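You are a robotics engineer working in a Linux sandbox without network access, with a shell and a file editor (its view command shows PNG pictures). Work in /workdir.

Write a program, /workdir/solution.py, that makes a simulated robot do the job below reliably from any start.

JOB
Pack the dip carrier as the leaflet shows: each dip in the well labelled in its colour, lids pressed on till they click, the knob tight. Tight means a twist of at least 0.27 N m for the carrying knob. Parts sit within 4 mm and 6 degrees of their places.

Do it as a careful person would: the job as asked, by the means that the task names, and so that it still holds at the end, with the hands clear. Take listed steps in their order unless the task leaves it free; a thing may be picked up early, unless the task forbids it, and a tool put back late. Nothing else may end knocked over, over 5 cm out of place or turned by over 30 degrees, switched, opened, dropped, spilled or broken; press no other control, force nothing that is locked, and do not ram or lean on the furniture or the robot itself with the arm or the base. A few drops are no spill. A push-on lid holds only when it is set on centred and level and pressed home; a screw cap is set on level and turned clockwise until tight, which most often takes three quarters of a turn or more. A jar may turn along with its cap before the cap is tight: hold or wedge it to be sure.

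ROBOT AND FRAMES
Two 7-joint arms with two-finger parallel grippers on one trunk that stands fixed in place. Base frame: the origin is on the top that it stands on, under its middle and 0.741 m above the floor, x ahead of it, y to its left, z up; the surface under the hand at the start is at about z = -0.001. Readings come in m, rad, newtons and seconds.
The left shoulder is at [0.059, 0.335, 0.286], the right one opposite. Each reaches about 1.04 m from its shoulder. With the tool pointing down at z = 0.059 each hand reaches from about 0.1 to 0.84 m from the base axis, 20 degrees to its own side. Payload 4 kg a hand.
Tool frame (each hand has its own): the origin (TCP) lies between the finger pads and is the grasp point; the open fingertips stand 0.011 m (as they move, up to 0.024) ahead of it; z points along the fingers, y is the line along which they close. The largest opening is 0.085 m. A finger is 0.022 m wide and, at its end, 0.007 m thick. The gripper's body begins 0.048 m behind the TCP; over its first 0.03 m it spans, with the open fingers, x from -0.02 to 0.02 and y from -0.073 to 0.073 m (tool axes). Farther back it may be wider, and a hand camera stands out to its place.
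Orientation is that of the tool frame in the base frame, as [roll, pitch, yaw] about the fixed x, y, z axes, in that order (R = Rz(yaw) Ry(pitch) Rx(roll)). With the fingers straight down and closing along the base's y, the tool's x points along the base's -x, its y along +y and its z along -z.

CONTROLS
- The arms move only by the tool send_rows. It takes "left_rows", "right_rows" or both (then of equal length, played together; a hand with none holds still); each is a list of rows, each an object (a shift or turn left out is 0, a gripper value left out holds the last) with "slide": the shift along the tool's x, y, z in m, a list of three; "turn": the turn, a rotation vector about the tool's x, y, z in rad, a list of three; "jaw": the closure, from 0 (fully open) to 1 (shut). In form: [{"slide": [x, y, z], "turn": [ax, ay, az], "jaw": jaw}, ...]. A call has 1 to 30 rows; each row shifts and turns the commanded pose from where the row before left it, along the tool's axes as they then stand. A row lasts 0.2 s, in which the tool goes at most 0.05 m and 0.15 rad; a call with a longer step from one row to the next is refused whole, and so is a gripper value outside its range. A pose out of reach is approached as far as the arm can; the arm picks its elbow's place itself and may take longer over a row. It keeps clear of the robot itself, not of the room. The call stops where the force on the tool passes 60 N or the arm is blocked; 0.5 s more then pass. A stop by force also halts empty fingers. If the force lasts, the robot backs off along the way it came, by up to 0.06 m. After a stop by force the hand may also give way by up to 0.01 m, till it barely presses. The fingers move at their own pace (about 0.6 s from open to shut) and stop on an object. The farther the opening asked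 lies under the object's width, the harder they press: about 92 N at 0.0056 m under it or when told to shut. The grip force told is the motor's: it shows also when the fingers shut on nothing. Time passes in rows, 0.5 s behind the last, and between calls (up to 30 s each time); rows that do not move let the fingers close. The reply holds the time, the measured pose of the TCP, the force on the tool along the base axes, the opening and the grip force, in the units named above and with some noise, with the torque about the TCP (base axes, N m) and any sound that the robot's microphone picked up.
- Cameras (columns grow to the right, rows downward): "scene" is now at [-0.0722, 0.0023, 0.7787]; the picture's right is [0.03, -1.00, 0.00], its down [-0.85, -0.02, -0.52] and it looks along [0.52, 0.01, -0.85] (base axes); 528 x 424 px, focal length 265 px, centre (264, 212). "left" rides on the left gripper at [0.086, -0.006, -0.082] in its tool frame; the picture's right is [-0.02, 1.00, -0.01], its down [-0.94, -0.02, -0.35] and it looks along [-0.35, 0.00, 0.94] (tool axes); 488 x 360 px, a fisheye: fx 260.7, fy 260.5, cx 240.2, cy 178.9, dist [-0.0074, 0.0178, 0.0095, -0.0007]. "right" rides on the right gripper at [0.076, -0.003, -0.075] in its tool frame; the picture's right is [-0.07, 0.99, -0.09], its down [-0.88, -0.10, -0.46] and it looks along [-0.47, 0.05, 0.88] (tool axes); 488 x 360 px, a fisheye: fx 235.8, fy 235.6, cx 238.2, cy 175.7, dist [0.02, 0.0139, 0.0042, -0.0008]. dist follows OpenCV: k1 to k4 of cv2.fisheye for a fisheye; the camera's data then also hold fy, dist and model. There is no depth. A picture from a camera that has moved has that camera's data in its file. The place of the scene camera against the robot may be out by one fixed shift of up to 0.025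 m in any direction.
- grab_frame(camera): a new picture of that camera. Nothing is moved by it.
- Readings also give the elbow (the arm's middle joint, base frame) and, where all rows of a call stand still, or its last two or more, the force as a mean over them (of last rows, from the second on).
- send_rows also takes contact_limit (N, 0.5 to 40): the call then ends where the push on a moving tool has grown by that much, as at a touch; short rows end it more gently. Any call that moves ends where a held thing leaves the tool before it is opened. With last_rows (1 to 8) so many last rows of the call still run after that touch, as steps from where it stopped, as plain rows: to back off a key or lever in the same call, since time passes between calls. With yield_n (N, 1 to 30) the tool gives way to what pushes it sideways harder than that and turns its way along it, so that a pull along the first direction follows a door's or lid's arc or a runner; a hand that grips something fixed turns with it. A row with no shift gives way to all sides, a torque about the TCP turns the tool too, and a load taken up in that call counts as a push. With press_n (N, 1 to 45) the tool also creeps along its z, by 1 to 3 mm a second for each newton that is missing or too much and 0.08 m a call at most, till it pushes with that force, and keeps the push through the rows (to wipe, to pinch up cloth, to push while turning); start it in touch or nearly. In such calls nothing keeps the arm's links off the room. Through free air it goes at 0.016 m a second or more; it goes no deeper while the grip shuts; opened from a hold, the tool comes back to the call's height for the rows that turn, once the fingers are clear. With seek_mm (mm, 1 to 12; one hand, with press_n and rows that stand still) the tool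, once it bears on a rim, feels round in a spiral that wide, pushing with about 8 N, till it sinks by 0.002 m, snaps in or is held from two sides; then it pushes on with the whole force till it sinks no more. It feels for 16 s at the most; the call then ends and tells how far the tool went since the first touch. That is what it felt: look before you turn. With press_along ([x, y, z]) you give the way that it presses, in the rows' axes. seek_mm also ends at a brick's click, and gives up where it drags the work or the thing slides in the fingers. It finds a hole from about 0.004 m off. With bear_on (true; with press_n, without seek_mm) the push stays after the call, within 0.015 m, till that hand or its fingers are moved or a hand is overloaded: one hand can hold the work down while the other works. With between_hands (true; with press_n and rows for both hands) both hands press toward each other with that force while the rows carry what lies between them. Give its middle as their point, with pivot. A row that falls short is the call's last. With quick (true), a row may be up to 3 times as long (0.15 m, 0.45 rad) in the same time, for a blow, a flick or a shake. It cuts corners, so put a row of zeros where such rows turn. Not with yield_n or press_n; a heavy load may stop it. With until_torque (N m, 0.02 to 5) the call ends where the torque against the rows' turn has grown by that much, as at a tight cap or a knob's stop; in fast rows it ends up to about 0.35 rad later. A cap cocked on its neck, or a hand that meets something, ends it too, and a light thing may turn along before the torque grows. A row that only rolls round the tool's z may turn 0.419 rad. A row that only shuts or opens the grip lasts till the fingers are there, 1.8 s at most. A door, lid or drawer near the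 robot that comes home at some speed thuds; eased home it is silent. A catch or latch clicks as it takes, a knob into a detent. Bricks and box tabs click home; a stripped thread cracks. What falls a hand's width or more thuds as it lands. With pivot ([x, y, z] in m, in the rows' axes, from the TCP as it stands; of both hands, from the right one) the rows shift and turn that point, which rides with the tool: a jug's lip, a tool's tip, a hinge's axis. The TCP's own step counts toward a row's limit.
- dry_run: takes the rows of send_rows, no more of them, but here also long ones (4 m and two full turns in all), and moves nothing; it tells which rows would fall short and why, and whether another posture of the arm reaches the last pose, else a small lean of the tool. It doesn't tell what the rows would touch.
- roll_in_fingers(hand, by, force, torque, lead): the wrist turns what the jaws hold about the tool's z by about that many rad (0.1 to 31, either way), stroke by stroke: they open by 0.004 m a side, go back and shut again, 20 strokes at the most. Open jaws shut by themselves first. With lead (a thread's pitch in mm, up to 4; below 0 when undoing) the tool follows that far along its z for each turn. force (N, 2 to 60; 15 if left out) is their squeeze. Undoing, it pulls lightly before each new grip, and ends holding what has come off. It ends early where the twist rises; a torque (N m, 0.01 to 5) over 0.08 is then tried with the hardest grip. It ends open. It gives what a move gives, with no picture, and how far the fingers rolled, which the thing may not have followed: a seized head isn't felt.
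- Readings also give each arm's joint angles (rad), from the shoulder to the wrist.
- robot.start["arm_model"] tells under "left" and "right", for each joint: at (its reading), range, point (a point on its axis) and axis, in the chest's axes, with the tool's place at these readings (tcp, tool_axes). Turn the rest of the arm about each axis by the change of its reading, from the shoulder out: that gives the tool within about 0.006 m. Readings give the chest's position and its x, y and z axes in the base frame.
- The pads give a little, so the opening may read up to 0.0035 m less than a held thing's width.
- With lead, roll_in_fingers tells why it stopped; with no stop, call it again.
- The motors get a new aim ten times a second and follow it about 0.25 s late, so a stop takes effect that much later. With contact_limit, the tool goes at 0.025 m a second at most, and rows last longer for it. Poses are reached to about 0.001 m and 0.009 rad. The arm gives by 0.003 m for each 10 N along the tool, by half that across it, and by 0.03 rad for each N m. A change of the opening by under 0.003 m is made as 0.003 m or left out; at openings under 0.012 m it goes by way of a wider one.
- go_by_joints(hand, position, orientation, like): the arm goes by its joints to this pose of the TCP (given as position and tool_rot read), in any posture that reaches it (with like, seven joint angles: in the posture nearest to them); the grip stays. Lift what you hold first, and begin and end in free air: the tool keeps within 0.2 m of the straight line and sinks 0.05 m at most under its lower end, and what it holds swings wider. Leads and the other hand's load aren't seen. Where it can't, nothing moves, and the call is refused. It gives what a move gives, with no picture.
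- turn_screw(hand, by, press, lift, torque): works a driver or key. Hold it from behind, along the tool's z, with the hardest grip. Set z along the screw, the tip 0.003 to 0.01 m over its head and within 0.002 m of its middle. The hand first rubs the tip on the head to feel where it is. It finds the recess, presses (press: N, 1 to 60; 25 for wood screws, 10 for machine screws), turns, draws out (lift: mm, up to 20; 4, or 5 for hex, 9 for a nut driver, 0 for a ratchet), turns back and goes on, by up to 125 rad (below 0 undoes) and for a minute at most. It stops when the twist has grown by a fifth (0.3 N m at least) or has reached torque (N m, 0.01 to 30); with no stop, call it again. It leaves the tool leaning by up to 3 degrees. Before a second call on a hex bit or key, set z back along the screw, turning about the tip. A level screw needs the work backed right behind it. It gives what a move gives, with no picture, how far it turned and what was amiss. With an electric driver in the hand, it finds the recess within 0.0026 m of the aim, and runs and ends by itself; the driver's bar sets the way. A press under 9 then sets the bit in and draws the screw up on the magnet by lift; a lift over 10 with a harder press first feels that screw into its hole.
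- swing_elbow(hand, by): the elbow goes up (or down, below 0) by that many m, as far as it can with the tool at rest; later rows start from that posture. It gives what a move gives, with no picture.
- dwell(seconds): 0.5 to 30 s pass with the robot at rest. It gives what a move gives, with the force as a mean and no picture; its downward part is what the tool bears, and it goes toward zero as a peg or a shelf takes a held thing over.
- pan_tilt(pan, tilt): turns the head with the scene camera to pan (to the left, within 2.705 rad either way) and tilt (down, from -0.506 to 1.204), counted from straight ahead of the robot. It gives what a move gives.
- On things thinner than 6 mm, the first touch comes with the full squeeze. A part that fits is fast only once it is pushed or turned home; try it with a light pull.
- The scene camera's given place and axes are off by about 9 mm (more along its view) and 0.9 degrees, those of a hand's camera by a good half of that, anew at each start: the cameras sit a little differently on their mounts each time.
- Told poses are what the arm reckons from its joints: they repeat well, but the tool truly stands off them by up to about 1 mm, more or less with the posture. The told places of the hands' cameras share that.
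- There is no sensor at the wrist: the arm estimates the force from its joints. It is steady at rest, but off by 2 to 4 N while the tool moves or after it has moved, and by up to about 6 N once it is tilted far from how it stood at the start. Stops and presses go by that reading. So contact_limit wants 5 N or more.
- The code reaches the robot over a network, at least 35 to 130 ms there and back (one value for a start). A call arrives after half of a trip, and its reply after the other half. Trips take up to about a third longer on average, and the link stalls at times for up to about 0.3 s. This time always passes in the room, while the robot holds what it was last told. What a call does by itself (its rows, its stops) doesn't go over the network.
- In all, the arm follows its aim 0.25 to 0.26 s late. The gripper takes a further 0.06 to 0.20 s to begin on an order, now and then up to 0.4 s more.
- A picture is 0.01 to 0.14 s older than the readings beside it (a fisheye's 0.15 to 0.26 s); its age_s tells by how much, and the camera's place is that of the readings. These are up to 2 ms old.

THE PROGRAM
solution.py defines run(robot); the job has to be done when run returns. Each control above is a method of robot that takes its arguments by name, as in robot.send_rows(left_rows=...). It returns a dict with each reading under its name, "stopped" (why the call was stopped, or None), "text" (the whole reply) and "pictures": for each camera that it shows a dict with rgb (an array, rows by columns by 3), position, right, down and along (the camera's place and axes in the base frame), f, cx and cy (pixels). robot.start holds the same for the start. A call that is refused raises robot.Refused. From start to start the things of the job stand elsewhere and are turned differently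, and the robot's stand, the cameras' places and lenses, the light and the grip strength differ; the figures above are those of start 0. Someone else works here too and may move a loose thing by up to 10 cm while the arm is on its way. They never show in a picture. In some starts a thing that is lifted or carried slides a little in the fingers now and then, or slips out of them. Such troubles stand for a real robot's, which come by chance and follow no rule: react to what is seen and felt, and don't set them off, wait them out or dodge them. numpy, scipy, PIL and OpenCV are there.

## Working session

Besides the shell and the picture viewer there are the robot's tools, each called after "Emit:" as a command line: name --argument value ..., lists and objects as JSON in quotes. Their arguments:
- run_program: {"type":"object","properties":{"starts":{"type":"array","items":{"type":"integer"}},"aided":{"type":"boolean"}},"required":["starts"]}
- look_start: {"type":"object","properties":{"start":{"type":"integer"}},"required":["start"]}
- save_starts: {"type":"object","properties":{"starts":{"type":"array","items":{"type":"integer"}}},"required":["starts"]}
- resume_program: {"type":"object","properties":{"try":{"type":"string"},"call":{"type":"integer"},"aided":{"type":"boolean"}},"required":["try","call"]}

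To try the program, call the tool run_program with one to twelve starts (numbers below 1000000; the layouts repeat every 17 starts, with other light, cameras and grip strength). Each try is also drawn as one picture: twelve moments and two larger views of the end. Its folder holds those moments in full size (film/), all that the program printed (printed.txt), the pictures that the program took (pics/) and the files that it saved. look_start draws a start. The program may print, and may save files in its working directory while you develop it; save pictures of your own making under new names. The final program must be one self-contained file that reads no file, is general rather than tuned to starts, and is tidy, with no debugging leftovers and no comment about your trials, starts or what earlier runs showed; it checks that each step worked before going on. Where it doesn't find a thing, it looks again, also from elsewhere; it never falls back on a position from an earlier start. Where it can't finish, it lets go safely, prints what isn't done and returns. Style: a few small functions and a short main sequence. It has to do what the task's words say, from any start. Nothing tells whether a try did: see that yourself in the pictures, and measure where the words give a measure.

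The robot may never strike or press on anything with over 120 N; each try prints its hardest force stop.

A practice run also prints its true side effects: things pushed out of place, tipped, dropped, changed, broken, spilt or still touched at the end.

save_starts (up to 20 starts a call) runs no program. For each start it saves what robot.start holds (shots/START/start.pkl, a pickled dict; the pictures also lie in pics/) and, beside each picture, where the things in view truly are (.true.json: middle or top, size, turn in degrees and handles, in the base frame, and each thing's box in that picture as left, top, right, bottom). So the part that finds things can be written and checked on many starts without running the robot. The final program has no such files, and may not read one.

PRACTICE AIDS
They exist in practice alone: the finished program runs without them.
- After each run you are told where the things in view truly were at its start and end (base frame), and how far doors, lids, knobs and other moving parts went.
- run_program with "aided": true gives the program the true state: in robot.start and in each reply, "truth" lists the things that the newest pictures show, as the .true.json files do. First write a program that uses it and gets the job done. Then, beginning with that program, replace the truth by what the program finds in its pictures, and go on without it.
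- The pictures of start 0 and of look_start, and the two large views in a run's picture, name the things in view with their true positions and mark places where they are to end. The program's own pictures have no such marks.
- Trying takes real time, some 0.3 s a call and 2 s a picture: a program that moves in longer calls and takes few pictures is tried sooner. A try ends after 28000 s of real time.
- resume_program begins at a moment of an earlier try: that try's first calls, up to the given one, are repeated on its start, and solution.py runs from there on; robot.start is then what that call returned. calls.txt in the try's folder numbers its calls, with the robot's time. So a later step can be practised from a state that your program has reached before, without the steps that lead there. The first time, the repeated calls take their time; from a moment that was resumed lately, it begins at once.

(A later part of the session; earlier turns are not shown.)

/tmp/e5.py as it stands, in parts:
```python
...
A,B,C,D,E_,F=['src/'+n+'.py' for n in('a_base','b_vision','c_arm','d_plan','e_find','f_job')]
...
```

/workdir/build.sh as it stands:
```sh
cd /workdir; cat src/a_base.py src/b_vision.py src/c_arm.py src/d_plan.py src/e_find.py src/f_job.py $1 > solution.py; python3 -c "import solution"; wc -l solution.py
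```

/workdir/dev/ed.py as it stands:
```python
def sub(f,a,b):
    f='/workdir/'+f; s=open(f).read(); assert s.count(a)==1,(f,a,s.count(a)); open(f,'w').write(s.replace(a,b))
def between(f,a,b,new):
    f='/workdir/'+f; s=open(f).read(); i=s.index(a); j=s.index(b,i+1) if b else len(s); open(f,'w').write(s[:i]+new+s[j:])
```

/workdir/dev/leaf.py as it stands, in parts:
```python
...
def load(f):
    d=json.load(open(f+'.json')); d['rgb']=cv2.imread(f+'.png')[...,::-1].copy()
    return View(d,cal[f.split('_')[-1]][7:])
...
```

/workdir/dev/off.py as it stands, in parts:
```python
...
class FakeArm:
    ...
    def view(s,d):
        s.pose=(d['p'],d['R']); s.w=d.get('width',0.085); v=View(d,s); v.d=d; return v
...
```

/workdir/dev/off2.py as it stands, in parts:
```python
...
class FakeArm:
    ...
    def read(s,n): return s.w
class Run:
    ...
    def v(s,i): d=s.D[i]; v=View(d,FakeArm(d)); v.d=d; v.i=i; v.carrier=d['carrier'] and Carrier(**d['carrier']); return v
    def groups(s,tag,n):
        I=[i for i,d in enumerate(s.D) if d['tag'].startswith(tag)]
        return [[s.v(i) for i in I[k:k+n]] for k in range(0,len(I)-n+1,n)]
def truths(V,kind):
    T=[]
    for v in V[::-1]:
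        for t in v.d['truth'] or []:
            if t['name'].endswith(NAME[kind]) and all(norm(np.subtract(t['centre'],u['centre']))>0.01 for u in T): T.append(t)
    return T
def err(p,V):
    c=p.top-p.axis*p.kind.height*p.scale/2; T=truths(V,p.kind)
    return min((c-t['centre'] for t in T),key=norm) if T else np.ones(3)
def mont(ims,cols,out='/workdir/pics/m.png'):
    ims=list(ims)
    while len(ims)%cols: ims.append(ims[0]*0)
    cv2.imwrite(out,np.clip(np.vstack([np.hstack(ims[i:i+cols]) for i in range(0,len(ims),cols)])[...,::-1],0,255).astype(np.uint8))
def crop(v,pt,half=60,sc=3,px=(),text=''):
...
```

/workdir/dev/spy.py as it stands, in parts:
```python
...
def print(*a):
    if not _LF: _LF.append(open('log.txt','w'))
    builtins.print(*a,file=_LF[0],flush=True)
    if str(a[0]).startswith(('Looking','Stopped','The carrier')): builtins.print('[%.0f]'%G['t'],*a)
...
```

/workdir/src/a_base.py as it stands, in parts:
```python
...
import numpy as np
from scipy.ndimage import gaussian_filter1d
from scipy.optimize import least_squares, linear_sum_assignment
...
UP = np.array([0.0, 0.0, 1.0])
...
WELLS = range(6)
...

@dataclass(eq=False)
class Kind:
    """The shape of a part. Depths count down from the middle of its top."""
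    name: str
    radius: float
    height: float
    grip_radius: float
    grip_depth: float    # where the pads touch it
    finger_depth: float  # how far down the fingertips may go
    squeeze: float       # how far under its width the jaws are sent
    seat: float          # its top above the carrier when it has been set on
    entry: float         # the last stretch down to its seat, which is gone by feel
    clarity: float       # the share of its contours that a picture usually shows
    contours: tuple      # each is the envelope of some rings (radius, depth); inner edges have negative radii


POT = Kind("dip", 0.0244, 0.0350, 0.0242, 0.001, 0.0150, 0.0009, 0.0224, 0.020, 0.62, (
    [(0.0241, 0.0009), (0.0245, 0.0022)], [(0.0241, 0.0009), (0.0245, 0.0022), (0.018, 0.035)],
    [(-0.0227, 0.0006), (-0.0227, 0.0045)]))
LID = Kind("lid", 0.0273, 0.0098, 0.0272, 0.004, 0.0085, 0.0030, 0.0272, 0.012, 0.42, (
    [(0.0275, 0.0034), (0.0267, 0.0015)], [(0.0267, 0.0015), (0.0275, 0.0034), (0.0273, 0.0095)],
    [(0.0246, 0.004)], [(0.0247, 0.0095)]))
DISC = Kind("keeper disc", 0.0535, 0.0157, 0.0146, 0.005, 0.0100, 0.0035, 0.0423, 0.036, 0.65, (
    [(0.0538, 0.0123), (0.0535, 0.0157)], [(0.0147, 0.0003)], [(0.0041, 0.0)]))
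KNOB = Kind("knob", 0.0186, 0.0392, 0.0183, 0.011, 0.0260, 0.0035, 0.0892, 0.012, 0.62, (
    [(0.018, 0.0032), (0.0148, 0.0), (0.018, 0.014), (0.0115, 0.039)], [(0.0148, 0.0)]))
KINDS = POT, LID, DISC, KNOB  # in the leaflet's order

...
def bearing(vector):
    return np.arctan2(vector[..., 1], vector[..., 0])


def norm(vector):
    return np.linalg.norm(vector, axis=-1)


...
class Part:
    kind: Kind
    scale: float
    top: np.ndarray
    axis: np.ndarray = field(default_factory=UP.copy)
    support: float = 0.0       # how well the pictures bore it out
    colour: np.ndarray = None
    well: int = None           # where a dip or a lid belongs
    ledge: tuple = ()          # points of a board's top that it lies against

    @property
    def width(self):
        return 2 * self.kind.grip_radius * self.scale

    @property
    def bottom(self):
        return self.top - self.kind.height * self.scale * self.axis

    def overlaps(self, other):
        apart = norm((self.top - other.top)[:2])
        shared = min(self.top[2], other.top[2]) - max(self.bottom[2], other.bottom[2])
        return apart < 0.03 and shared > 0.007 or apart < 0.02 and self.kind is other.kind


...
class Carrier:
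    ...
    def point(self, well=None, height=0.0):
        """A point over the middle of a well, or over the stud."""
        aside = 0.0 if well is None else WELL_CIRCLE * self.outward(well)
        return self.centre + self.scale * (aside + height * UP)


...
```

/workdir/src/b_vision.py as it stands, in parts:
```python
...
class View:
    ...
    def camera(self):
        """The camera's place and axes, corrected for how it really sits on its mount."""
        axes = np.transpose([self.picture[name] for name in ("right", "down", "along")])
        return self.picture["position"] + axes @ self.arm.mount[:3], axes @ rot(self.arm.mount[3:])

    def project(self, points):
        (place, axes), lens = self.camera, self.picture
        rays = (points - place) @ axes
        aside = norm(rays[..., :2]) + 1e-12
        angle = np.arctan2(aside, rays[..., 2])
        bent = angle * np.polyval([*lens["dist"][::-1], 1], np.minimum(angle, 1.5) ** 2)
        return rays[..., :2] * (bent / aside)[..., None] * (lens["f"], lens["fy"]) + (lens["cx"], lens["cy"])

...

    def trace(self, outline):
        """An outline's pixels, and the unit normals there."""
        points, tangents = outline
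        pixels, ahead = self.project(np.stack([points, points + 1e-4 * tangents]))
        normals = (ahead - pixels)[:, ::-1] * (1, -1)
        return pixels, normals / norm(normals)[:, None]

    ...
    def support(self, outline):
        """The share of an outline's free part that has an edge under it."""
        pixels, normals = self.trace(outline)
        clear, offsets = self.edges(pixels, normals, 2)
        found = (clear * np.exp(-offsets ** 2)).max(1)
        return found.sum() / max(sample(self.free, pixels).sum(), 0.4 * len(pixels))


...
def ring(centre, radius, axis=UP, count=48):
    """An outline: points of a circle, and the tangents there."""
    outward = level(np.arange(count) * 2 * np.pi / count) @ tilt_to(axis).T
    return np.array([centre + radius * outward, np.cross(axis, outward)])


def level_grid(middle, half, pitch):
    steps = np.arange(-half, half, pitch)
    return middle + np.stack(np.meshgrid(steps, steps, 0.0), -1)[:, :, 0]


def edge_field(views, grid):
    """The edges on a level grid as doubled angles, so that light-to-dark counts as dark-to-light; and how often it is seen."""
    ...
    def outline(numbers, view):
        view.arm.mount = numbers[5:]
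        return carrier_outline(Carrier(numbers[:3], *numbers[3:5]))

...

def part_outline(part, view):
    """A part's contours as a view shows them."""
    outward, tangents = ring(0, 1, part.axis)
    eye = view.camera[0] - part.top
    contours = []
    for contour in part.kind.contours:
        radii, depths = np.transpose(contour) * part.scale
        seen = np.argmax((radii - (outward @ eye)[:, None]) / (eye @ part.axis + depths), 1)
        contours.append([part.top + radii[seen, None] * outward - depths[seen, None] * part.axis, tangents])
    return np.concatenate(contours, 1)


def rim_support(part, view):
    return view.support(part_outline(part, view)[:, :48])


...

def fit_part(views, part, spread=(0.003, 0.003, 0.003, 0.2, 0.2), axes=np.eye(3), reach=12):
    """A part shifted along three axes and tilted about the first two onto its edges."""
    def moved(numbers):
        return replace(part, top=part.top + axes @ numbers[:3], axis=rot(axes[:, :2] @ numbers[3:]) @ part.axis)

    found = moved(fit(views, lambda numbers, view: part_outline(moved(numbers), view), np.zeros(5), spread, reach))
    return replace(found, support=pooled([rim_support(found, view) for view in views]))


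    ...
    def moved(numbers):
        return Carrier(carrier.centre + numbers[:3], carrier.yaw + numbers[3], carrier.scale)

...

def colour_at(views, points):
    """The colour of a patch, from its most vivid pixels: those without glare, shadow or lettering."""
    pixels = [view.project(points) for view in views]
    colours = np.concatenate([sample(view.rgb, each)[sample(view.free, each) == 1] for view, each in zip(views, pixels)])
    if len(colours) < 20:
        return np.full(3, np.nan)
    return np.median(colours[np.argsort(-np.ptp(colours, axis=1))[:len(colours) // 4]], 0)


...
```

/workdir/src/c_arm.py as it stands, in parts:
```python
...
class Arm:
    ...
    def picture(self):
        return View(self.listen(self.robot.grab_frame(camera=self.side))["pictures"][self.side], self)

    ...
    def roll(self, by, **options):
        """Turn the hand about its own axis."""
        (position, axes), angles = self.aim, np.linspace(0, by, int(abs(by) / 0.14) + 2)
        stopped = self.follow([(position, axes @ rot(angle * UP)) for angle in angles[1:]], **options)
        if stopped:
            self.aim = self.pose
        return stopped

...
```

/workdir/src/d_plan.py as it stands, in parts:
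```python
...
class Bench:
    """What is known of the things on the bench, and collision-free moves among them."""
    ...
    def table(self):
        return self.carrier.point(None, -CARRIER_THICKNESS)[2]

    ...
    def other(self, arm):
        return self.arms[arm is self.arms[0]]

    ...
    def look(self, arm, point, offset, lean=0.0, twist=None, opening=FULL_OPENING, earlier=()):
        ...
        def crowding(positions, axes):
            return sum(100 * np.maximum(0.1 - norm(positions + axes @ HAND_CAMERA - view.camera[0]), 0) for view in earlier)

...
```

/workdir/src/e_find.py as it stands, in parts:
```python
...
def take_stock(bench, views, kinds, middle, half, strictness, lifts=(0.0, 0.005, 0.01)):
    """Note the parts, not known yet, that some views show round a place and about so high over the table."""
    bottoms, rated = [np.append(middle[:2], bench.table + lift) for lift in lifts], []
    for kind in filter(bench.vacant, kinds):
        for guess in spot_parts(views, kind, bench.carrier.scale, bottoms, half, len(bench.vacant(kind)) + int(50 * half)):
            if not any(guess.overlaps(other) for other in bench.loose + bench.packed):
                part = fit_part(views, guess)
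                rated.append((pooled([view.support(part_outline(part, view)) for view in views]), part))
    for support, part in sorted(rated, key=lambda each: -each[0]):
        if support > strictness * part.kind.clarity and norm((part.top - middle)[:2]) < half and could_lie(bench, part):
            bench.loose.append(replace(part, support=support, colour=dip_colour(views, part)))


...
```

```bash
cd /workdir && cat > dev/t20.py <<'E'
exec(open('/workdir/dev/off2.py').read())
out=[]
def tl(p): return np.degrees(np.arccos(min(1,p.axis[2])))
for d in sorted(glob.glob('/workdir/runs/02[68]_*')):
    R=Run(os.path.basename(d)); D=R.D
    for i in range(len(D)-2):
        if D[i]['tag'].startswith('inspect') and D[i+1]['tag'].startswith('inspect') and D[i+2]['tag'].startswith('reach_round'):
            V=[R.v(i+k) for k in range(3)]; sc=V[0].carrier.scale
            p,A=D[i+2]['p'],D[i+2]['R']; aim=p+A@[0,0,0.015]-0.045*UP
            c=[(norm((np.array(t['centre'])+k.height*sc/2*UP-aim)*[1,1,0.5]),k,t) for k in KINDS for t in truths(V,k)]
            if not c: continue
            dist,k,t=min(c,key=lambda e:e[0])
            if dist>0.012: continue
            rng=np.random.default_rng(i)
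            g=Part(k,sc,np.array(t['centre'])+k.height*sc/2*UP+rng.normal(size=3)*[.0015,.0015,.002])
            row=[R.name,i,k.name[:3],t['tilt']]
            for n in (2,3):
                f=fit_part(V[:n],g); u=fit_part(V[:n],g,(0.003,0.003,0.003,1e-4,1e-4))
                sa=lambda q:np.mean([v.support(part_outline(q,v)) for v in V[:n]])
                row+=[tl(f),f.support,u.support,sa(f),sa(u),norm(err(f,V))*1e3,norm(err(u,V))*1e3]
            out.append(row)
pickle.dump(out,open('/tmp/t20.pkl','wb'))
for r in out:
    if r[3]>2 or r[4]>4 or r[11]>4 or r[10]>3.5 or r[17]>3.5: print(*r[:4],'|',np.round(r[4:11],2),'|',np.round(r[11:],2))
print(len(out))
E
time python3 dev/t20.py
```

```text
026_start22 49 dip 14 | [13.96  0.58  0.41  0.59  0.39  0.89  4.58] | [14.98  0.64  0.38  0.61  0.37  0.83  5.79]
026_start22 77 lid 15 | [14.5   0.54  0.38  0.47  0.32  1.23  2.16] | [14.11  0.56  0.38  0.47  0.33  1.37  1.54]
026_start22 82 lid 10 | [9.41 0.47 0.54 0.43 0.39 1.17 1.21] | [8.56 0.43 0.46 0.43 0.35 0.49 1.76]
026_start22 87 lid 15 | [14.37  0.67  0.47  0.55  0.38  1.33  2.6 ] | [14.84  0.66  0.43  0.54  0.37  1.42  3.71]
026_start22 107 lid 180 | [2.12 0.52 0.51 0.48 0.46 2.39 2.31] | [2.76 0.48 0.5  0.46 0.44 2.44 2.48]
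026_start22 120 lid 180 | [4.4  0.54 0.52 0.51 0.48 2.81 2.28] | [2.67 0.47 0.51 0.47 0.46 2.4  2.32]
026_start22 133 lid 180 | [3.99 0.48 0.47 0.48 0.47 2.35 1.82] | [3.24 0.42 0.47 0.46 0.44 2.09 1.83]
026_start22 146 lid 149 | [10.05  0.28  0.25  0.28  0.24  4.65  4.15] | [18.75  0.3   0.22  0.29  0.21  1.87  1.05]
026_start22 167 lid 180 | [6.17 0.52 0.51 0.49 0.48 2.34 4.12] | [5.15 0.46 0.5  0.46 0.46 1.9  3.89]
026_start30 79 lid 16 | [15.31  0.55  0.36  0.44  0.31  1.93  3.35] | [15.26  0.54  0.34  0.42  0.3   2.11  3.47]
026_start32 147 lid 15 | [14.56  0.62  0.34  0.45  0.31  0.64  2.33] | [14.37  0.58  0.35  0.44  0.3   0.63  2.95]
026_start32 176 lid 13 | [13.02  0.56  0.34  0.42  0.31  0.43  2.39] | [12.89  0.55  0.36  0.42  0.3   0.41  2.85]
026_start32 205 lid 13 | [12.16  0.59  0.38  0.45  0.31  0.84  3.36] | [11.8   0.5   0.37  0.4   0.3   0.58  3.49]
026_start32 230 lid 12 | [11.52  0.59  0.35  0.43  0.32  1.29  3.14] | [11.2   0.55  0.36  0.42  0.32  1.28  3.58]
028_start17 24 dip 0 | [5.39 0.59 0.59 0.61 0.52 3.88 0.71] | [5.25 0.58 0.58 0.56 0.51 3.79 0.34]
028_start17 29 dip 0 | [8.92 0.53 0.59 0.51 0.54 3.55 0.81] | [1.25 0.42 0.43 0.4  0.4  0.51 0.8 ]
028_start17 41 dip 0 | [4.04 0.58 0.54 0.52 0.5  1.7  0.61] | [2.16 0.55 0.5  0.47 0.46 1.19 0.89]
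028_start23 167 lid 12 | [11.39  0.41  0.29  0.34  0.28  0.56  1.41] | [10.59  0.37  0.37  0.34  0.26  0.44  2.22]
028_start24 78 lid 18 | [16.17  0.51  0.41  0.46  0.29  0.49  5.24] | [10.41  0.48  0.3   0.36  0.28  1.27  4.11]
028_start31 72 dip 0 | [6.   0.53 0.63 0.55 0.54 4.15 0.9 ] | [0.53 0.61 0.61 0.52 0.52 0.98 0.96]
028_start31 82 dip 0 | [8.96 0.56 0.57 0.51 0.51 4.19 1.08] | [0.37 0.57 0.57 0.5  0.5  1.   1.11]
028_start31 112 lid 15 | [14.16  0.62  0.43  0.52  0.37  0.79  1.19] | [14.33  0.61  0.39  0.49  0.33  0.79  1.32]
028_start33 78 lid 14 | [14.17  0.53  0.32  0.39  0.27  1.2   4.2 ] | [13.26  0.48  0.34  0.36  0.26  0.96  3.27]
028_start33 82 lid 17 | [17.78  0.55  0.38  0.4   0.3   1.46  2.57] | [16.82  0.55  0.34  0.4   0.28  1.54  2.47]
028_start33 97 lid 17 | [18.14  0.46  0.32  0.37  0.27  1.29  2.69] | [16.93  0.48  0.31  0.41  0.26  1.46  2.85]
209
real	0m42.113s
user	1m19.535s
sys	0m0.819s
```

```bash
cd /workdir && cat > dev/t21.py <<'E'
exec(open('/workdir/dev/off2.py').read())
def tl(p): return np.degrees(np.arccos(min(1,p.axis[2])))
ims=[]
def state(R,i):
    """latest truth of every thing up to view i"""
    S=[]
    for d in R.D[max(0,i-1):i+1][::-1]:
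        for t in d['truth'] or []:
            if all(t['name']!=u['name'] or norm(np.subtract(t['centre'],u['centre']))>0.01 for u in S): S.append(t)
    return S
for name in sys.argv[1:]:
    R=Run(name); D=R.D; i=0
    while i<len(D)-1:
        if D[i]['tag'].startswith('inspect') and D[i+1]['tag'].startswith('inspect'):
            V=[R.v(i),R.v(i+1)]; sc=V[0].carrier.scale; i+=1
            mid=np.mean([v.d['p']+v.d['R']@[0.04,y,0.09] for v,y in zip(V,(.06,-.06))],0)
            B=Bench.__new__(Bench); B.carrier=V[0].carrier; B.packed=[]; B.loose=[]
            for k in KINDS:
                for t in truths(V,k):
                    p=Part(k,sc,np.array(t['centre'])+k.height*sc/2*UP); B.loose.append(p)
            n=len(B.loose); take_stock(B,V,KINDS,mid,0.12,0.85)
            for p in B.loose[n:]:
                print(name,i,p.kind.name,p.top,'z over table %.1f'%((p.bottom[2]-B.table)*1e3),'tilt %.0f sup %.2f'%(tl(p),p.support),[round(float(v.support(part_outline(p,v))),2) for v in V],[round(float(rim_support(p,v)),2) for v in V])
                if len(ims)<16: ims+=[crop(v,p.top,70,2,[v.project(part_outline(p,v)[0])],f'{name} {i} {p.kind.name}') for v in V]
        i+=1
if ims: mont(ims,4)
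E
time python3 dev/t21.py 028_start23 028_start31 026_start30
```

```text
028_start23 35 lid [0.3139 0.1846 0.0087] z over table 6.6 tilt 14 sup 0.38 [0.14, 0.62] [0.12, 0.7]
028_start23 35 lid [0.3636 0.2598 0.007 ] z over table 4.6 tilt 3 sup 0.38 [0.16, 0.6] [0.15, 0.73]
028_start23 51 lid [0.3148 0.1864 0.0025] z over table 0.6 tilt 15 sup 0.37 [0.17, 0.57] [0.22, 0.6]
028_start23 62 lid [0.3149 0.1865 0.0034] z over table 1.6 tilt 12 sup 0.37 [0.2, 0.54] [0.27, 0.55]
028_start23 73 lid [0.3145 0.1856 0.0057] z over table 4.0 tilt 15 sup 0.36 [0.17, 0.55] [0.2, 0.59]
028_start23 111 lid [0.3141 0.1851 0.0085] z over table 6.9 tilt 13 sup 0.38 [0.16, 0.6] [0.18, 0.71]
028_start23 122 lid [0.3148 0.1869 0.0032] z over table 1.6 tilt 11 sup 0.37 [0.2, 0.54] [0.24, 0.59]
028_start31 25 lid [0.4347 0.4099 0.0035] z over table -1.2 tilt 10 sup 0.36 [0.09, 0.64] [0.08, 0.62]
028_start31 52 lid [0.4351 0.4085 0.0064] z over table 1.8 tilt 13 sup 0.40 [0.12, 0.68] [0.15, 0.66]
real	1m8.822s
user	2m16.256s
sys	0m0.188s
```

View /workdir/pics/m.png

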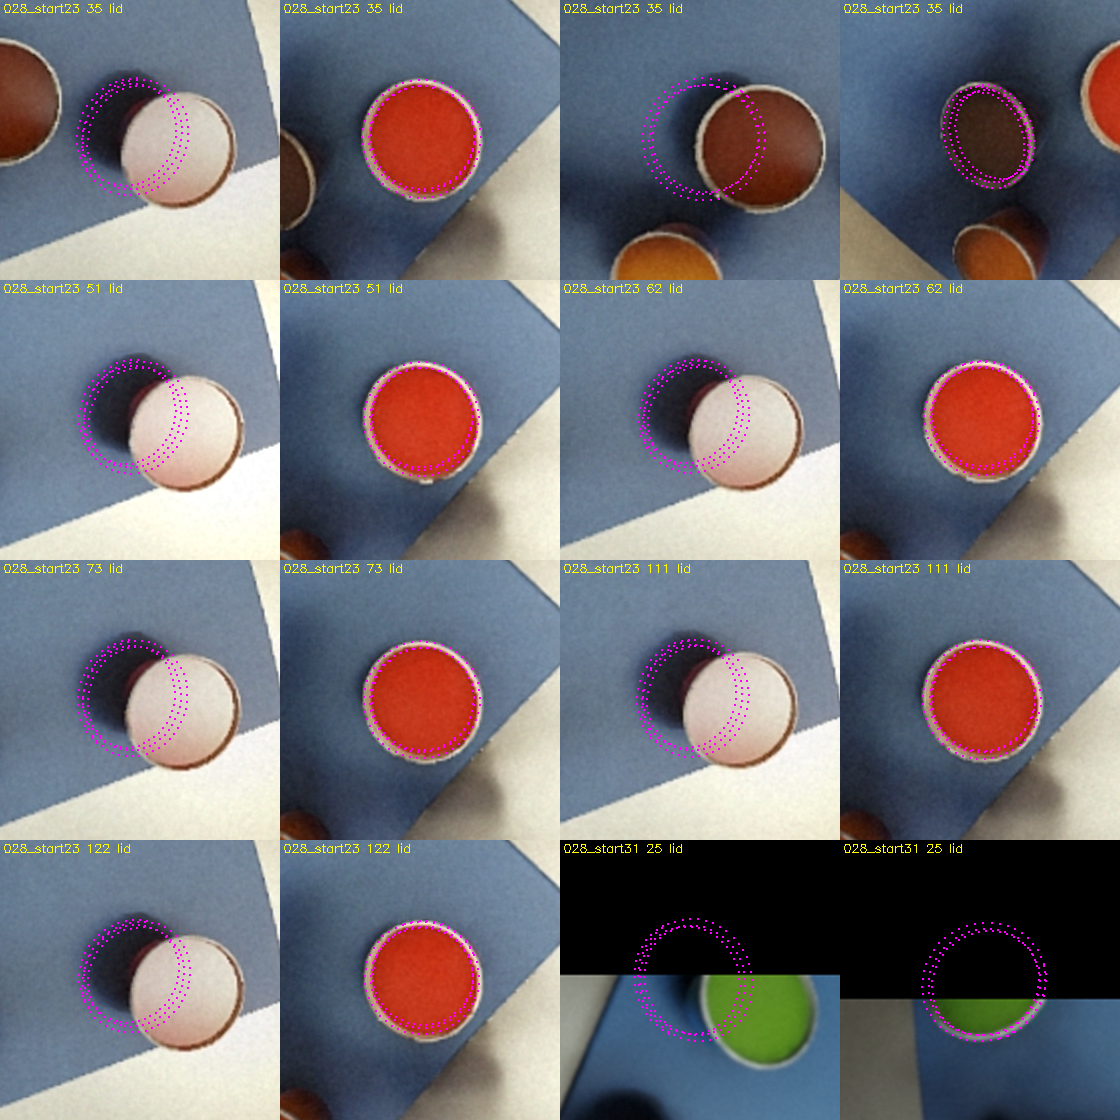

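```bash
cd /workdir && cat dev/x_drop.py; cat dev/setup_for.py; cat > dev/t22.py <<'E'
exec(open('/workdir/dev/off2.py').read())
R=Run('027_start43'); ims=[]
for V in R.groups('survey',4):
    d=V[-1].d; print(V[0].i,d.get('mid'),d.get('new'))
    for t in d.get('new',[])[:1]:
        ims+=[crop(v,t['centre'],45,3,[],f"{v.i} {t['name']} {t['tilt']}") for v in V]
mont(ims[:8]+ims[-8:],4)
E
python3 dev/t22.py | cut -c1-420
```

```text
import pickle
np.set_printoptions(precision=3, suppress=True, linewidth=200)
def run(robot):
    B=Bench(robot); rng=np.random.default_rng(int(robot.start['time_s']*10)); LOG=[]
    def truth():
        T=[]
        for c in('scene','left','right'):
            for t in robot.grab_frame(camera=c)['truth']:
                if all(t['name']!=u['name'] or norm(np.subtract(t['centre'],u['centre']))>.004 for u in T): T.append(t)
        return T
    B.carrier=Carrier(np.array(SET['c']),SET['yaw'],SET['scale']); s=B.carrier.scale; B.middle=B.carrier.point(None,-.019); B.back=level(np.radians(SET['back']))
    for a,m in zip(B.arms,SET['mounts']): a.mount=np.array(m); a.back_off(0.03); B.park(a)
    B.packed=[Part(POT,s,None,well=w) for w in WELLS]; B.note_carrier(B.carrier)
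    KN={'dip lid':LID,'keeper disc':DISC,'carrying knob':KNOB}
    def parts(T): return [(Part(KN[t['name']],s,np.array(t['centre'])+KN[t['name']].height*s/2*UP),t) for t in T if t['name'] in KN]
    T=truth(); homes=[p.top for p,t in parts(T) if p.kind is LID]
    try:
      for n in range(SET['n']):
        P=parts(T); B.loose=[p for p,t in P]
        for p in B.loose: p.well=int(rng.integers(6)) if p.kind is LID else None
        Q=[p for p,t in P if (t['tilt']<4 or t['tilt']>176 and p.kind is LID) and plan_grasp(B,p,B.arms).cost<20]
        if not Q: break
        p=Q[rng.integers(len(Q))]; st=plan_grasp(B,p,B.arms); arm=st.arm
        try:
            B.travel(arm,st.pose(p.top+0.035*UP),p.width+FINGER_GAP,0.12); arm.feel_down(0.035,7,0.005); hold=grip(arm,p); arm.rise(0.03,step=0.01)
            if norm((p.top-B.middle)[:2])<0.2 and p.kind is LID and arm.side=='right':
                h=homes[rng.integers(6)]; B.travel(arm,B.stance(arm,hold,h+0.04*UP).pose(h+0.04*UP))
            s2=B.stance(arm,hold,B.seat(p),UP,p.width+FINGER_GAP); s2.cost=0
            position,axes=s2.pose(B.carrier.point(p.well,STUD_TOP+p.kind.height+0.012))
            path=arm.arc((position-0.045*level(s2.heading),axes),position[2]); path+=[path[-1]]*3; k=int(rng.integers(len(path)-1))
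            rows=[{"slide": (a[1].T @ (b[0] - a[0])).tolist(), "turn": turn_between(a[1], b[1]).tolist()} for a, b in zip([arm.aim] + path, path)]
            rows[k]['jaw']=0.0; m=min(k+4,len(rows)); arm.aim=path[m-1]; arm.send(rows[:m]); at=path[min(k+1,len(path)-1)][0]
        except Setback as e: print('setback',e); arm.release(0.085); arm.back_off(0.05); B.park(arm); T=truth(); continue
        arm.rise(0.08); robot.dwell(seconds=2); T2=truth()
        new=[t for q,t in parts(T2) if all(norm(np.subtract(t['centre'],u['centre']))>.004 for u in T)]; T=T2
        print(n,p.kind.name,'row %d/%d'%(k,len(path)),'dc %.2f'%norm((at-B.middle)[:2]),'->',[(t['name'][:7],'tilt %d'%t['tilt'],'dc %.3f'%norm((t['centre']-B.middle)[:2]),'h %.3f'%(t['centre'][2]-B.table),'off %.2f'%norm((t['centre']-at)[:2])) for t in new])
        if not new or any(20<t['tilt'] or norm((t['centre']-B.middle)[:2])<0.13 for t in new):
            V=[]; mid=np.append(at[:2],B.table)
            for twist, aside in ((0.8, 0.09), (0.8, -0.09), (-0.8, -0.09), (-0.8, 0.09)):
                V.append(B.look(arm, mid, (-0.02, aside, 0.22), 0.0, twist, earlier=V))
                LOG.append(dict(V[-1].picture,tag='survey',hand=arm.side,p=arm.pose[0],R=arm.pose[1],width=arm.read('grip_width'),mount=arm.mount,carrier=vars(B.carrier),mid=mid,new=new))
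            T=truth()
            for d in LOG[-4:]: d['truth']=T
    finally: pickle.dump(LOG,open('views.pkl','wb'))
import sys,pickle,numpy as np
D=pickle.load(open(f'/workdir/runs/{sys.argv[1]}/views.pkl','rb')); d=D[int(sys.argv[2])]; c=d['carrier']
m={e['hand']:e['mount'].tolist() for e in D[:int(sys.argv[2])]}
print('SET=',dict(c=c['centre'].tolist(),yaw=float(c['yaw']),scale=float(c['scale']),back=float(sys.argv[3]),mounts=[m['left'],m['right']],n=int(sys.argv[4])))
print(d['call'],d['tag'],file=sys.stderr)
0 [ 0.2991 -0.0911 -0.0013] [{'name': 'dip lid', 'centre': [0.298, -0.094, 0.036], 'size': [0.058, 0.058, 0.01], 'yaw': -76.0, 'tilt': 25, 'foot_top_z': [0.014, 0.058]}]
4 [ 0.3615 -0.119  -0.0013] [{'name': 'carrying knob', 'centre': [0.369, -0.083, 0.039], 'size': [0.04, 0.04, 0.042], 'yaw': -30.0, 'tilt': 90, 'foot_top_z': [0.012, 0.067]}]
8 [ 0.426  -0.1426 -0.0013] [{'name': 'dip lid', 'centre': [0.431, -0.149, 0.045], 'size': [0.058, 0.058, 0.01], 'yaw': 153.0, 'tilt': 128, 'foot_top_z': [0.009, 0.08]}]
12 [ 0.3536 -0.079  -0.0013] [{'name': 'keeper disc', 'centre': [0.35, -0.028, 0.054], 'size': [0.114, 0.114, 0.017], 'yaw': 98.0, 'tilt': 16, 'foot_top_z': [0.025, 0.083]}]
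16 [ 0.4469 -0.0965 -0.0013] [{'name': 'dip lid', 'centre': [0.476, -0.126, 0.045], 'size': [0.058, 0.058, 0.01], 'yaw': -158.0, 'tilt': 14, 'foot_top_z': [0.03, 0.059]}]
20 [ 0.667  -0.2649 -0.0013] []
24 [ 0.4862 -0.1503 -0.0013] [{'name': 'dip lid', 'centre': [0.51, -0.163, 0.019], 'size': [0.058, 0.058, 0.01], 'yaw': 21.0, 'tilt': 34, 'foot_top_z': [-0.008, 0.047]}]
28 [ 0.3703 -0.1928 -0.0013] [{'name': 'dip lid', 'centre': [0.369, -0.193, 0.036], 'size': [0.058, 0.058, 0.01], 'yaw': -40.0, 'tilt': 25, 'foot_top_z': [0.017, 0.056]}]
```

View /workdir/pics/m.png

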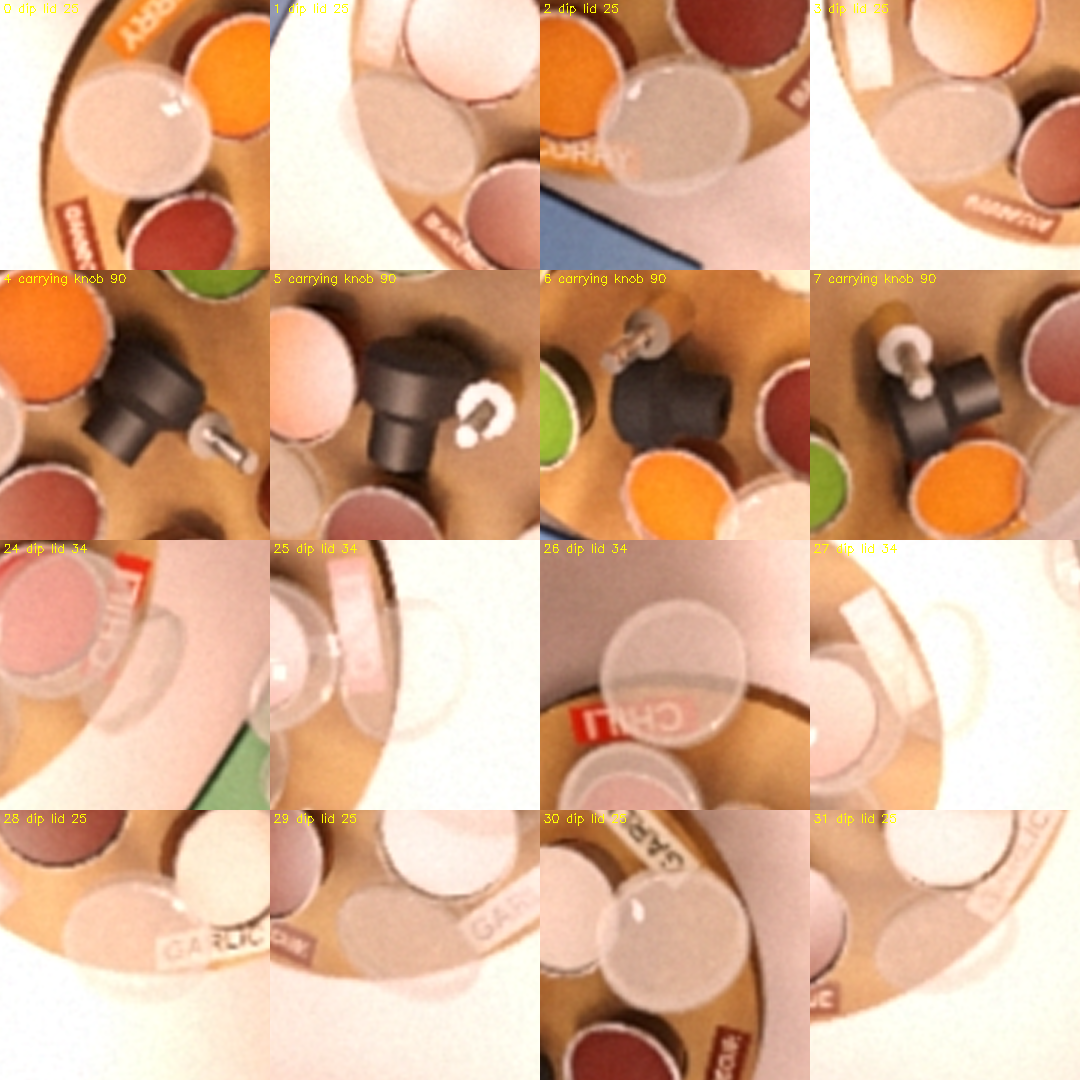

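```bash
cd /workdir && cp -r src /tmp/src_bak1 && python3 - <<'E'
import json,glob,collections
C=collections.Counter()
for f in glob.glob('/workdir/shots/*/pics/*scene*.true.json'):
    T=json.load(open(f)); T=T if isinstance(T,list) else T.get('things',T)
    for t in T:
        if t.get('tilt',0)>2: C[t['name'],t['tilt']//5*5]+=1
print(C)
E
python3 - <<'E'
exec(open('/workdir/dev/ed.py').read())
sub('src/a_base.py','KINDS = POT,','KNOB_PROFILE = [(0.0148, 0.0), (0.0183, 0.0032), (0.0183, 0.014), (0.0115, 0.021), (0.0115, 0.0392)]\nKINDS = POT,')
sub('src/a_base.py','''    def overlaps(self, other):''','''    @property
    def toppled(self):
        return self.kind is KNOB and self.axis[2] < 0.7

    def overlaps(self, other):''')
between('src/b_vision.py','def part_outline','def fit_part','''def part_outline(part, eye):
    """A part's contours as seen from a place."""
    if part.toppled:
        return side_outline(part, eye - part.top)
    outward, tangents = ring(0, 1, part.axis)
    contours, sight = [], eye - part.top
    for contour in part.kind.contours:
        radii, depths = np.transpose(contour) * part.scale
        seen = np.argmax((radii - (outward @ sight)[:, None]) / abs(sight @ part.axis + depths), 1)
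        contours.append([part.top + radii[seen, None] * outward - depths[seen, None] * part.axis, tangents])
    return np.concatenate(contours, 1)


def side_outline(knob, sight):
    """The contour of a knob from its side: half round its top, down one flank, half round its foot, up the other."""
    radii, depths = np.transpose(KNOB_PROFILE) * knob.scale
    angle, depth = (np.interp(np.arange(48)[:, None] + 0.5, [0, 10, 24, 34, 48], values)
                    for values in (np.pi * np.array([0, 1, 1, 2, 2]), depths[[0, 0, -1, -1, 0]]))
    flank = np.cross(knob.axis, sight) / norm(np.cross(knob.axis, sight))
    bulge = np.cross(knob.axis, flank) * np.sign(sight @ knob.axis + depth)
    points = knob.top - depth * knob.axis + np.interp(depth, depths, radii) * (np.cos(angle) * flank + np.sin(angle) * bulge)
    tangents = np.roll(points, -1, 0) - np.roll(points, 1, 0)
    return np.array([points, tangents / norm(tangents)[:, None]])


def rim_support(part, view):
    return view.support(part_outline(part, view.eye)[:, :48])


def pooled(supports):
    """The mean of the three best views, less if only one of several shows much."""
    best = np.sort(supports)[-3:]
    return min(best.sum() / max(np.count_nonzero(best), 1), 1.4 * best[-2:].min())


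def whole_support(part, views):
    return pooled([view.support(part_outline(part, view.eye)) for view in views])


''')
sub('src/b_vision.py','part_outline(moved(numbers), view), np','part_outline(moved(numbers), view.eye), np')
sub('src/b_vision.py','''    def project(self, points):''','''    @property
    def eye(self):
        return self.picture["position"]

    def project(self, points):''')
sub('src/b_vision.py','''    def trace(self, outline):''','''    def explain(self, outline):
        """Disregard the edges along a known outline."""
        for contour in self.project(outline[0]).reshape(-1, 48, 2):
            cv2.polylines(self.free, [(16 * contour).astype(np.int32)], True, 0, 2, shift=4)

    def trace(self, outline):''')
sub('src/b_vision.py','''def colour_at(''','''def spot_askew(views, kind, scale, floor, half):
    """For each of many ways in which a fallen part may lean, its likeliest place round a point of the table."""
    pitch = 0.0015
    grids = np.array([level_grid(floor + height * UP, half, pitch) for height in np.arange(0, 0.085, pitch)])
    edges = np.array([edge_field(views, grid)[0] for grid in grids], np.complex64)
    for tilt, count in kind.tilts:
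        for axis in np.cos(tilt) * UP + np.sin(tilt) * ring(0, 1, count=count)[0]:
            points, tangents = part_outline(Part(kind, scale, np.zeros(3), axis), UP)[:, :48]
            cells = np.rint((points - points.min(0)) / pitch).astype(int)[:, ::-1]
            windows = sliding_window_view(edges, edges.shape - cells.max(0))
            scores = -sum(windows[tuple(cell)] * np.complex64(np.exp(-2j * way)) for cell, way in zip(cells, bearing(tangents))).real
            yield Part(kind, scale, grids[np.unravel_index(scores.argmax(), scores.shape)] - points.min(0), axis)


def colour_at(''')
sub('src/a_base.py','from scipy.ndimage','from numpy.lib.stride_tricks import sliding_window_view\nfrom scipy.ndimage')
sub('src/a_base.py','''inner edges have negative radii
''','''inner edges have negative radii
    tilts: tuple = ((0, 1), (0.3, 6), (0.6, 12), (0.9, 16))  # how far it may lean after a fall, and how many ways to try
''')
sub('src/a_base.py','(0.0115, 0.039)], [(0.0148, 0.0)]))','(0.0115, 0.039)], [(0.0148, 0.0)]), ((0, 1), (0.4, 6), (1.1, 18), (1.57, 24), (2.0, 18)))')
sub('src/d_plan.py','view.camera[0]','view.eye')
sub('src/e_find.py','pooled([view.support(part_outline(part, view)) for view in views])','whole_support(part, views)')
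E
cat > dev/t23.py <<'E'
exec(open('/workdir/dev/off2.py').read())
def tl(p): return np.degrees(np.arccos(min(1,p.axis[2])))
R=Run('027_start43'); ims=[]
KN={'dip lid':LID,'keeper disc':DISC,'carrying knob':KNOB}
known=[]
for V in R.groups('survey',4):
    d=V[-1].d; c=V[0].carrier; sc=c.scale
    if not d['new']: continue
    t=d['new'][0]; k=KN[t['name']]; t0=time.time()
    for v in V:
        for p in [Part(POT,sc,c.point(w,POT.seat)) for w in WELLS]+known+[Part(LID,sc,np.array(u['centre'])+.005*UP) for u in truths(V,LID) if u['tilt']<3]: v.explain(part_outline(p,v.eye))
    P=[fit_part(V,g) for g in spot_askew(V,k,sc,d['mid'],0.16)]
    P=sorted(((whole_support(p,V),p) for p in P),key=lambda e:-e[0]); seen=[]
    print(V[0].i,t['name'],t['tilt'],'%.1f s'%(time.time()-t0))
    for s,p in P:
        if any(norm(p.top-q.top)<.004 for q in seen) or len(seen)>3: continue
        seen.append(p); e=p.top-p.axis*k.height*sc/2-t['centre']
        print('    %.2f rim %.2f tilt %.0f'%(s,p.support,tl(p)),(e*1e3).round(1))
    p=P[0][1]; known.append(p)
    ims+=[crop(v,p.top,45,3,[v.project(part_outline(p,v.eye)[0])],f"{v.i} {t['name']} {t['tilt']}") for v in V]
mont(ims[:16],4)
E
python3 dev/t23.py
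```

```text
Counter({('dip lid', 15): 30, ('dip lid', 10): 18, ('barbecue dip', 15): 5, ('garlic dip', 15): 2, ('garlic dip', 10): 1})
0 dip lid 25 6.0 s
    0.41 rim 0.53 tilt 25 [ 1.2  0.4 -1. ]
    0.33 rim 0.44 tilt 27 [ 42.6 -36.6 -10. ]
    0.30 rim 0.39 tilt 6 [33.2 37.8 -7.8]
    0.25 rim 0.34 tilt 40 [93.9 85.1 -9.3]
4 carrying knob 90 8.5 s
    0.42 rim 0.42 tilt 88 [ 1.5  0.3 -0.7]
    0.34 rim 0.41 tilt 29 [ 92.5  32.9 -10.4]
    0.32 rim 0.45 tilt 18 [ 92.1  36.3 -15.2]
    0.31 rim 0.31 tilt 67 [94.5 36.7 -0.3]
8 dip lid 128 6.0 s
    0.34 rim 0.35 tilt 15 [ 30.  102.5 -14.9]
    0.33 rim 0.42 tilt 46 [ 1.9  0.4 -1. ]
    0.24 rim 0.24 tilt 18 [ 41.9  26.9 -15.5]
    0.23 rim 0.25 tilt 57 [ 76.4  65.2 -26.4]Traceback (most recent call last):
  File "/workdir/dev/t23.py", line 12, in <module>
    P=[fit_part(V,g) for g in spot_askew(V,k,sc,d['mid'],0.16)]
                              ~~~~~~~~~~^^^^^^^^^^^^^^^^^^^^^^
  File "<string>", line 478, in spot_askew
    raise ValueError('`window_shape` cannot contain negative values')
ValueError: `window_shape` cannot contain negative values
```

View /workdir/pics/m.png

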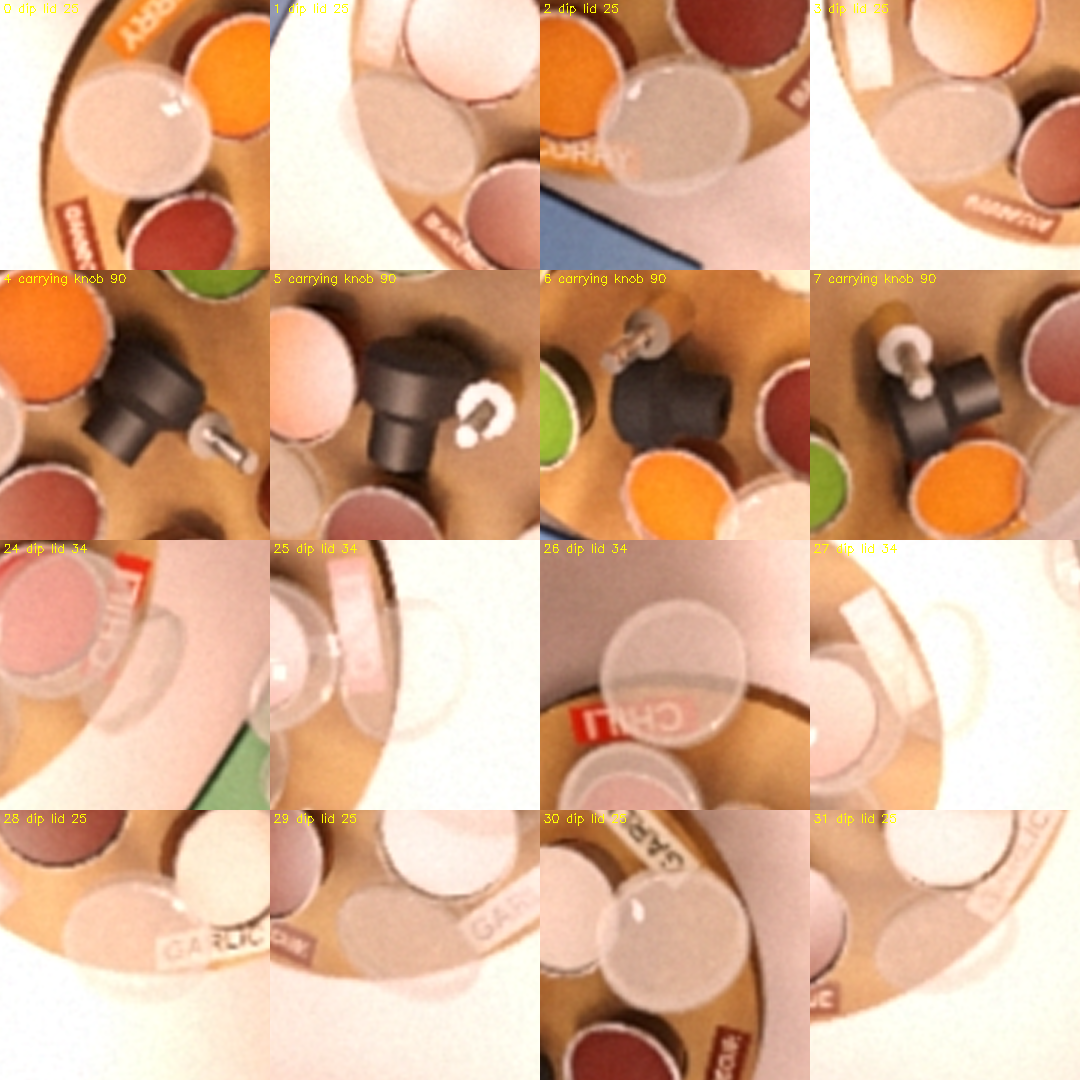

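```bash
cd /workdir && python3 - <<'E'
exec(open('/workdir/dev/ed.py').read())
between('src/a_base.py','    def overlaps(self, other):','@dataclass\nclass Carrier','''    def cuts_into(self, other):
        points = ring((self.top + self.bottom - other.top - other.bottom) / 2, 0.3 * self.width, self.axis, 12)[0]
        inside = (abs(points @ other.axis) < other.kind.height / 2 - 0.003) & (norm(np.cross(points, other.axis)) < 0.45 * other.width)
        return inside.any()

    def overlaps(self, other):
        return self.cuts_into(other) or other.cuts_into(self) or self.kind is other.kind and norm(self.top - other.top) < 0.015


''')
sub('src/a_base.py','[(0.0147, 0.0003)], [(0.0041, 0.0)]))','[(0.0147, 0.0003)], [(0.0041, 0.0)]), ((0, 1), (0.17, 6), (0.34, 12), (0.52, 18)))')
E
cat > dev/t23.py <<'E'
exec(open('/workdir/dev/off2.py').read())
def tl(p): return np.degrees(np.arccos(min(1,p.axis[2])))
R=Run('027_start43'); ims=[]
KN={'dip lid':LID,'keeper disc':DISC,'carrying knob':KNOB}
known=[]
for V in R.groups('survey',4):
    d=V[-1].d; c=V[0].carrier; sc=c.scale
    if not d['new']: continue
    t=d['new'][0]; k=KN[t['name']]; t0=time.time()
    K=[Part(POT,sc,c.point(w,POT.seat)) for w in WELLS]+known+[Part(LID,sc,np.array(u['centre'])+.005*UP) for u in truths(V,LID) if u['tilt']<3]
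    for v in V:
        for p in K*int(sys.argv[1]): v.explain(part_outline(p,v.eye))
    P=[fit_part(V,g) for g in spot_askew(V,k,sc,d['mid'],0.16)]
    P=sorted(((whole_support(p,V),p) for p in P if not any(p.overlaps(q) for q in K)),key=lambda e:-e[0]); seen=[]
    print(V[0].i,t['name'],t['tilt'],'%.1f s'%(time.time()-t0))
    for s,p in P:
        if any(norm(p.top-q.top)<.004 for q in seen) or len(seen)>2: continue
        seen.append(p); e=p.top-p.axis*k.height*sc/2-t['centre']
        print('    %.2f rim %.2f tilt %.0f'%(s,p.support,tl(p)),(e*1e3).round(1))
    if not P: continue
    p=P[0][1]; known.append(p)
    ims+=[crop(v,p.top,45,3,[v.project(part_outline(p,v.eye)[0])],f"{v.i} {t['name']} {t['tilt']}") for v in V]
mont(ims[:16],4)
E
python3 dev/t23.py 0; echo; python3 dev/t23.py 1
```

```text
0 dip lid 25 5.5 s
4 carrying knob 90 7.8 s
    0.40 rim 0.40 tilt 88 [ 1.5  0.3 -0.7]
    0.30 rim 0.30 tilt 70 [0.3 0.1 0.1]
8 dip lid 128 5.2 s
12 keeper disc 16 3.9 s
    0.64 rim 0.65 tilt 16 [-0.  -0.6  0.1]
    0.28 rim 0.22 tilt 11 [  4.1   5.1 -10.8]
    0.28 rim 0.29 tilt 7 [  0.6  -2.4 -10.3]
16 dip lid 14 4.7 s
24 dip lid 34 4.9 s
    0.48 rim 0.72 tilt 14 [ 94.3 -71.5  -1.4]
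    0.47 rim 0.65 tilt 13 [-34.9  38.5  24.7]
    0.36 rim 0.49 tilt 12 [-40.2  41.1  25. ]
28 dip lid 25 4.9 s
    0.52 rim 0.65 tilt 15 [106.3  68.4   8.5]
    0.38 rim 0.36 tilt 25 [100.7  73.2  13. ]
    0.32 rim 0.42 tilt 53 [65.5 45.4 10.4]

0 dip lid 25 5.0 s
    0.41 rim 0.53 tilt 25 [ 1.2  0.4 -1. ]
    0.23 rim 0.26 tilt 59 [ -7.9  50.6 -12.9]
    0.22 rim 0.28 tilt 50 [126.1 106.9   3. ]
4 carrying knob 90 7.5 s
    0.42 rim 0.42 tilt 88 [ 1.5  0.3 -0.7]
    0.28 rim 0.28 tilt 109 [-0.9  2.2 -3. ]
    0.27 rim 0.27 tilt 67 [2.  1.2 4.6]
8 dip lid 128 5.2 s
    0.33 rim 0.42 tilt 46 [ 1.9  0.4 -1. ]
    0.23 rim 0.25 tilt 57 [ 76.4  65.2 -26.4]
    0.20 rim 0.20 tilt 61 [ 76.8   8.6 -20.3]
12 keeper disc 16 4.0 s
    0.64 rim 0.66 tilt 16 [ 0.  -0.8  0.4]
    0.28 rim 0.33 tilt 7 [  0.3  -2.4 -10.7]
    0.25 rim 0.30 tilt 34 [ 115.8 -108.4    0.6]
16 dip lid 14 5.4 s
    0.47 rim 0.58 tilt 15 [ 0.9  0.5 -3. ]
    0.22 rim 0.23 tilt 45 [-11.3  89.1   5.6]
    0.22 rim 0.26 tilt 53 [ 32.7  43.  -27.3]
24 dip lid 34 5.3 s
    0.50 rim 0.74 tilt 13 [ 94.3 -71.4  -1.6]
    0.29 rim 0.34 tilt 23 [ 93.3 -71.5   6.1]
    0.29 rim 0.29 tilt 68 [-19.2 141.1   2.1]
28 dip lid 25 5.6 s
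    0.35 rim 0.51 tilt 26 [ 1.2  0.  -0.6]
    0.32 rim 0.31 tilt 60 [-60.2  39.8 -11.4]
    0.29 rim 0.36 tilt 63 [49.9 -9.7 -7.7]
```

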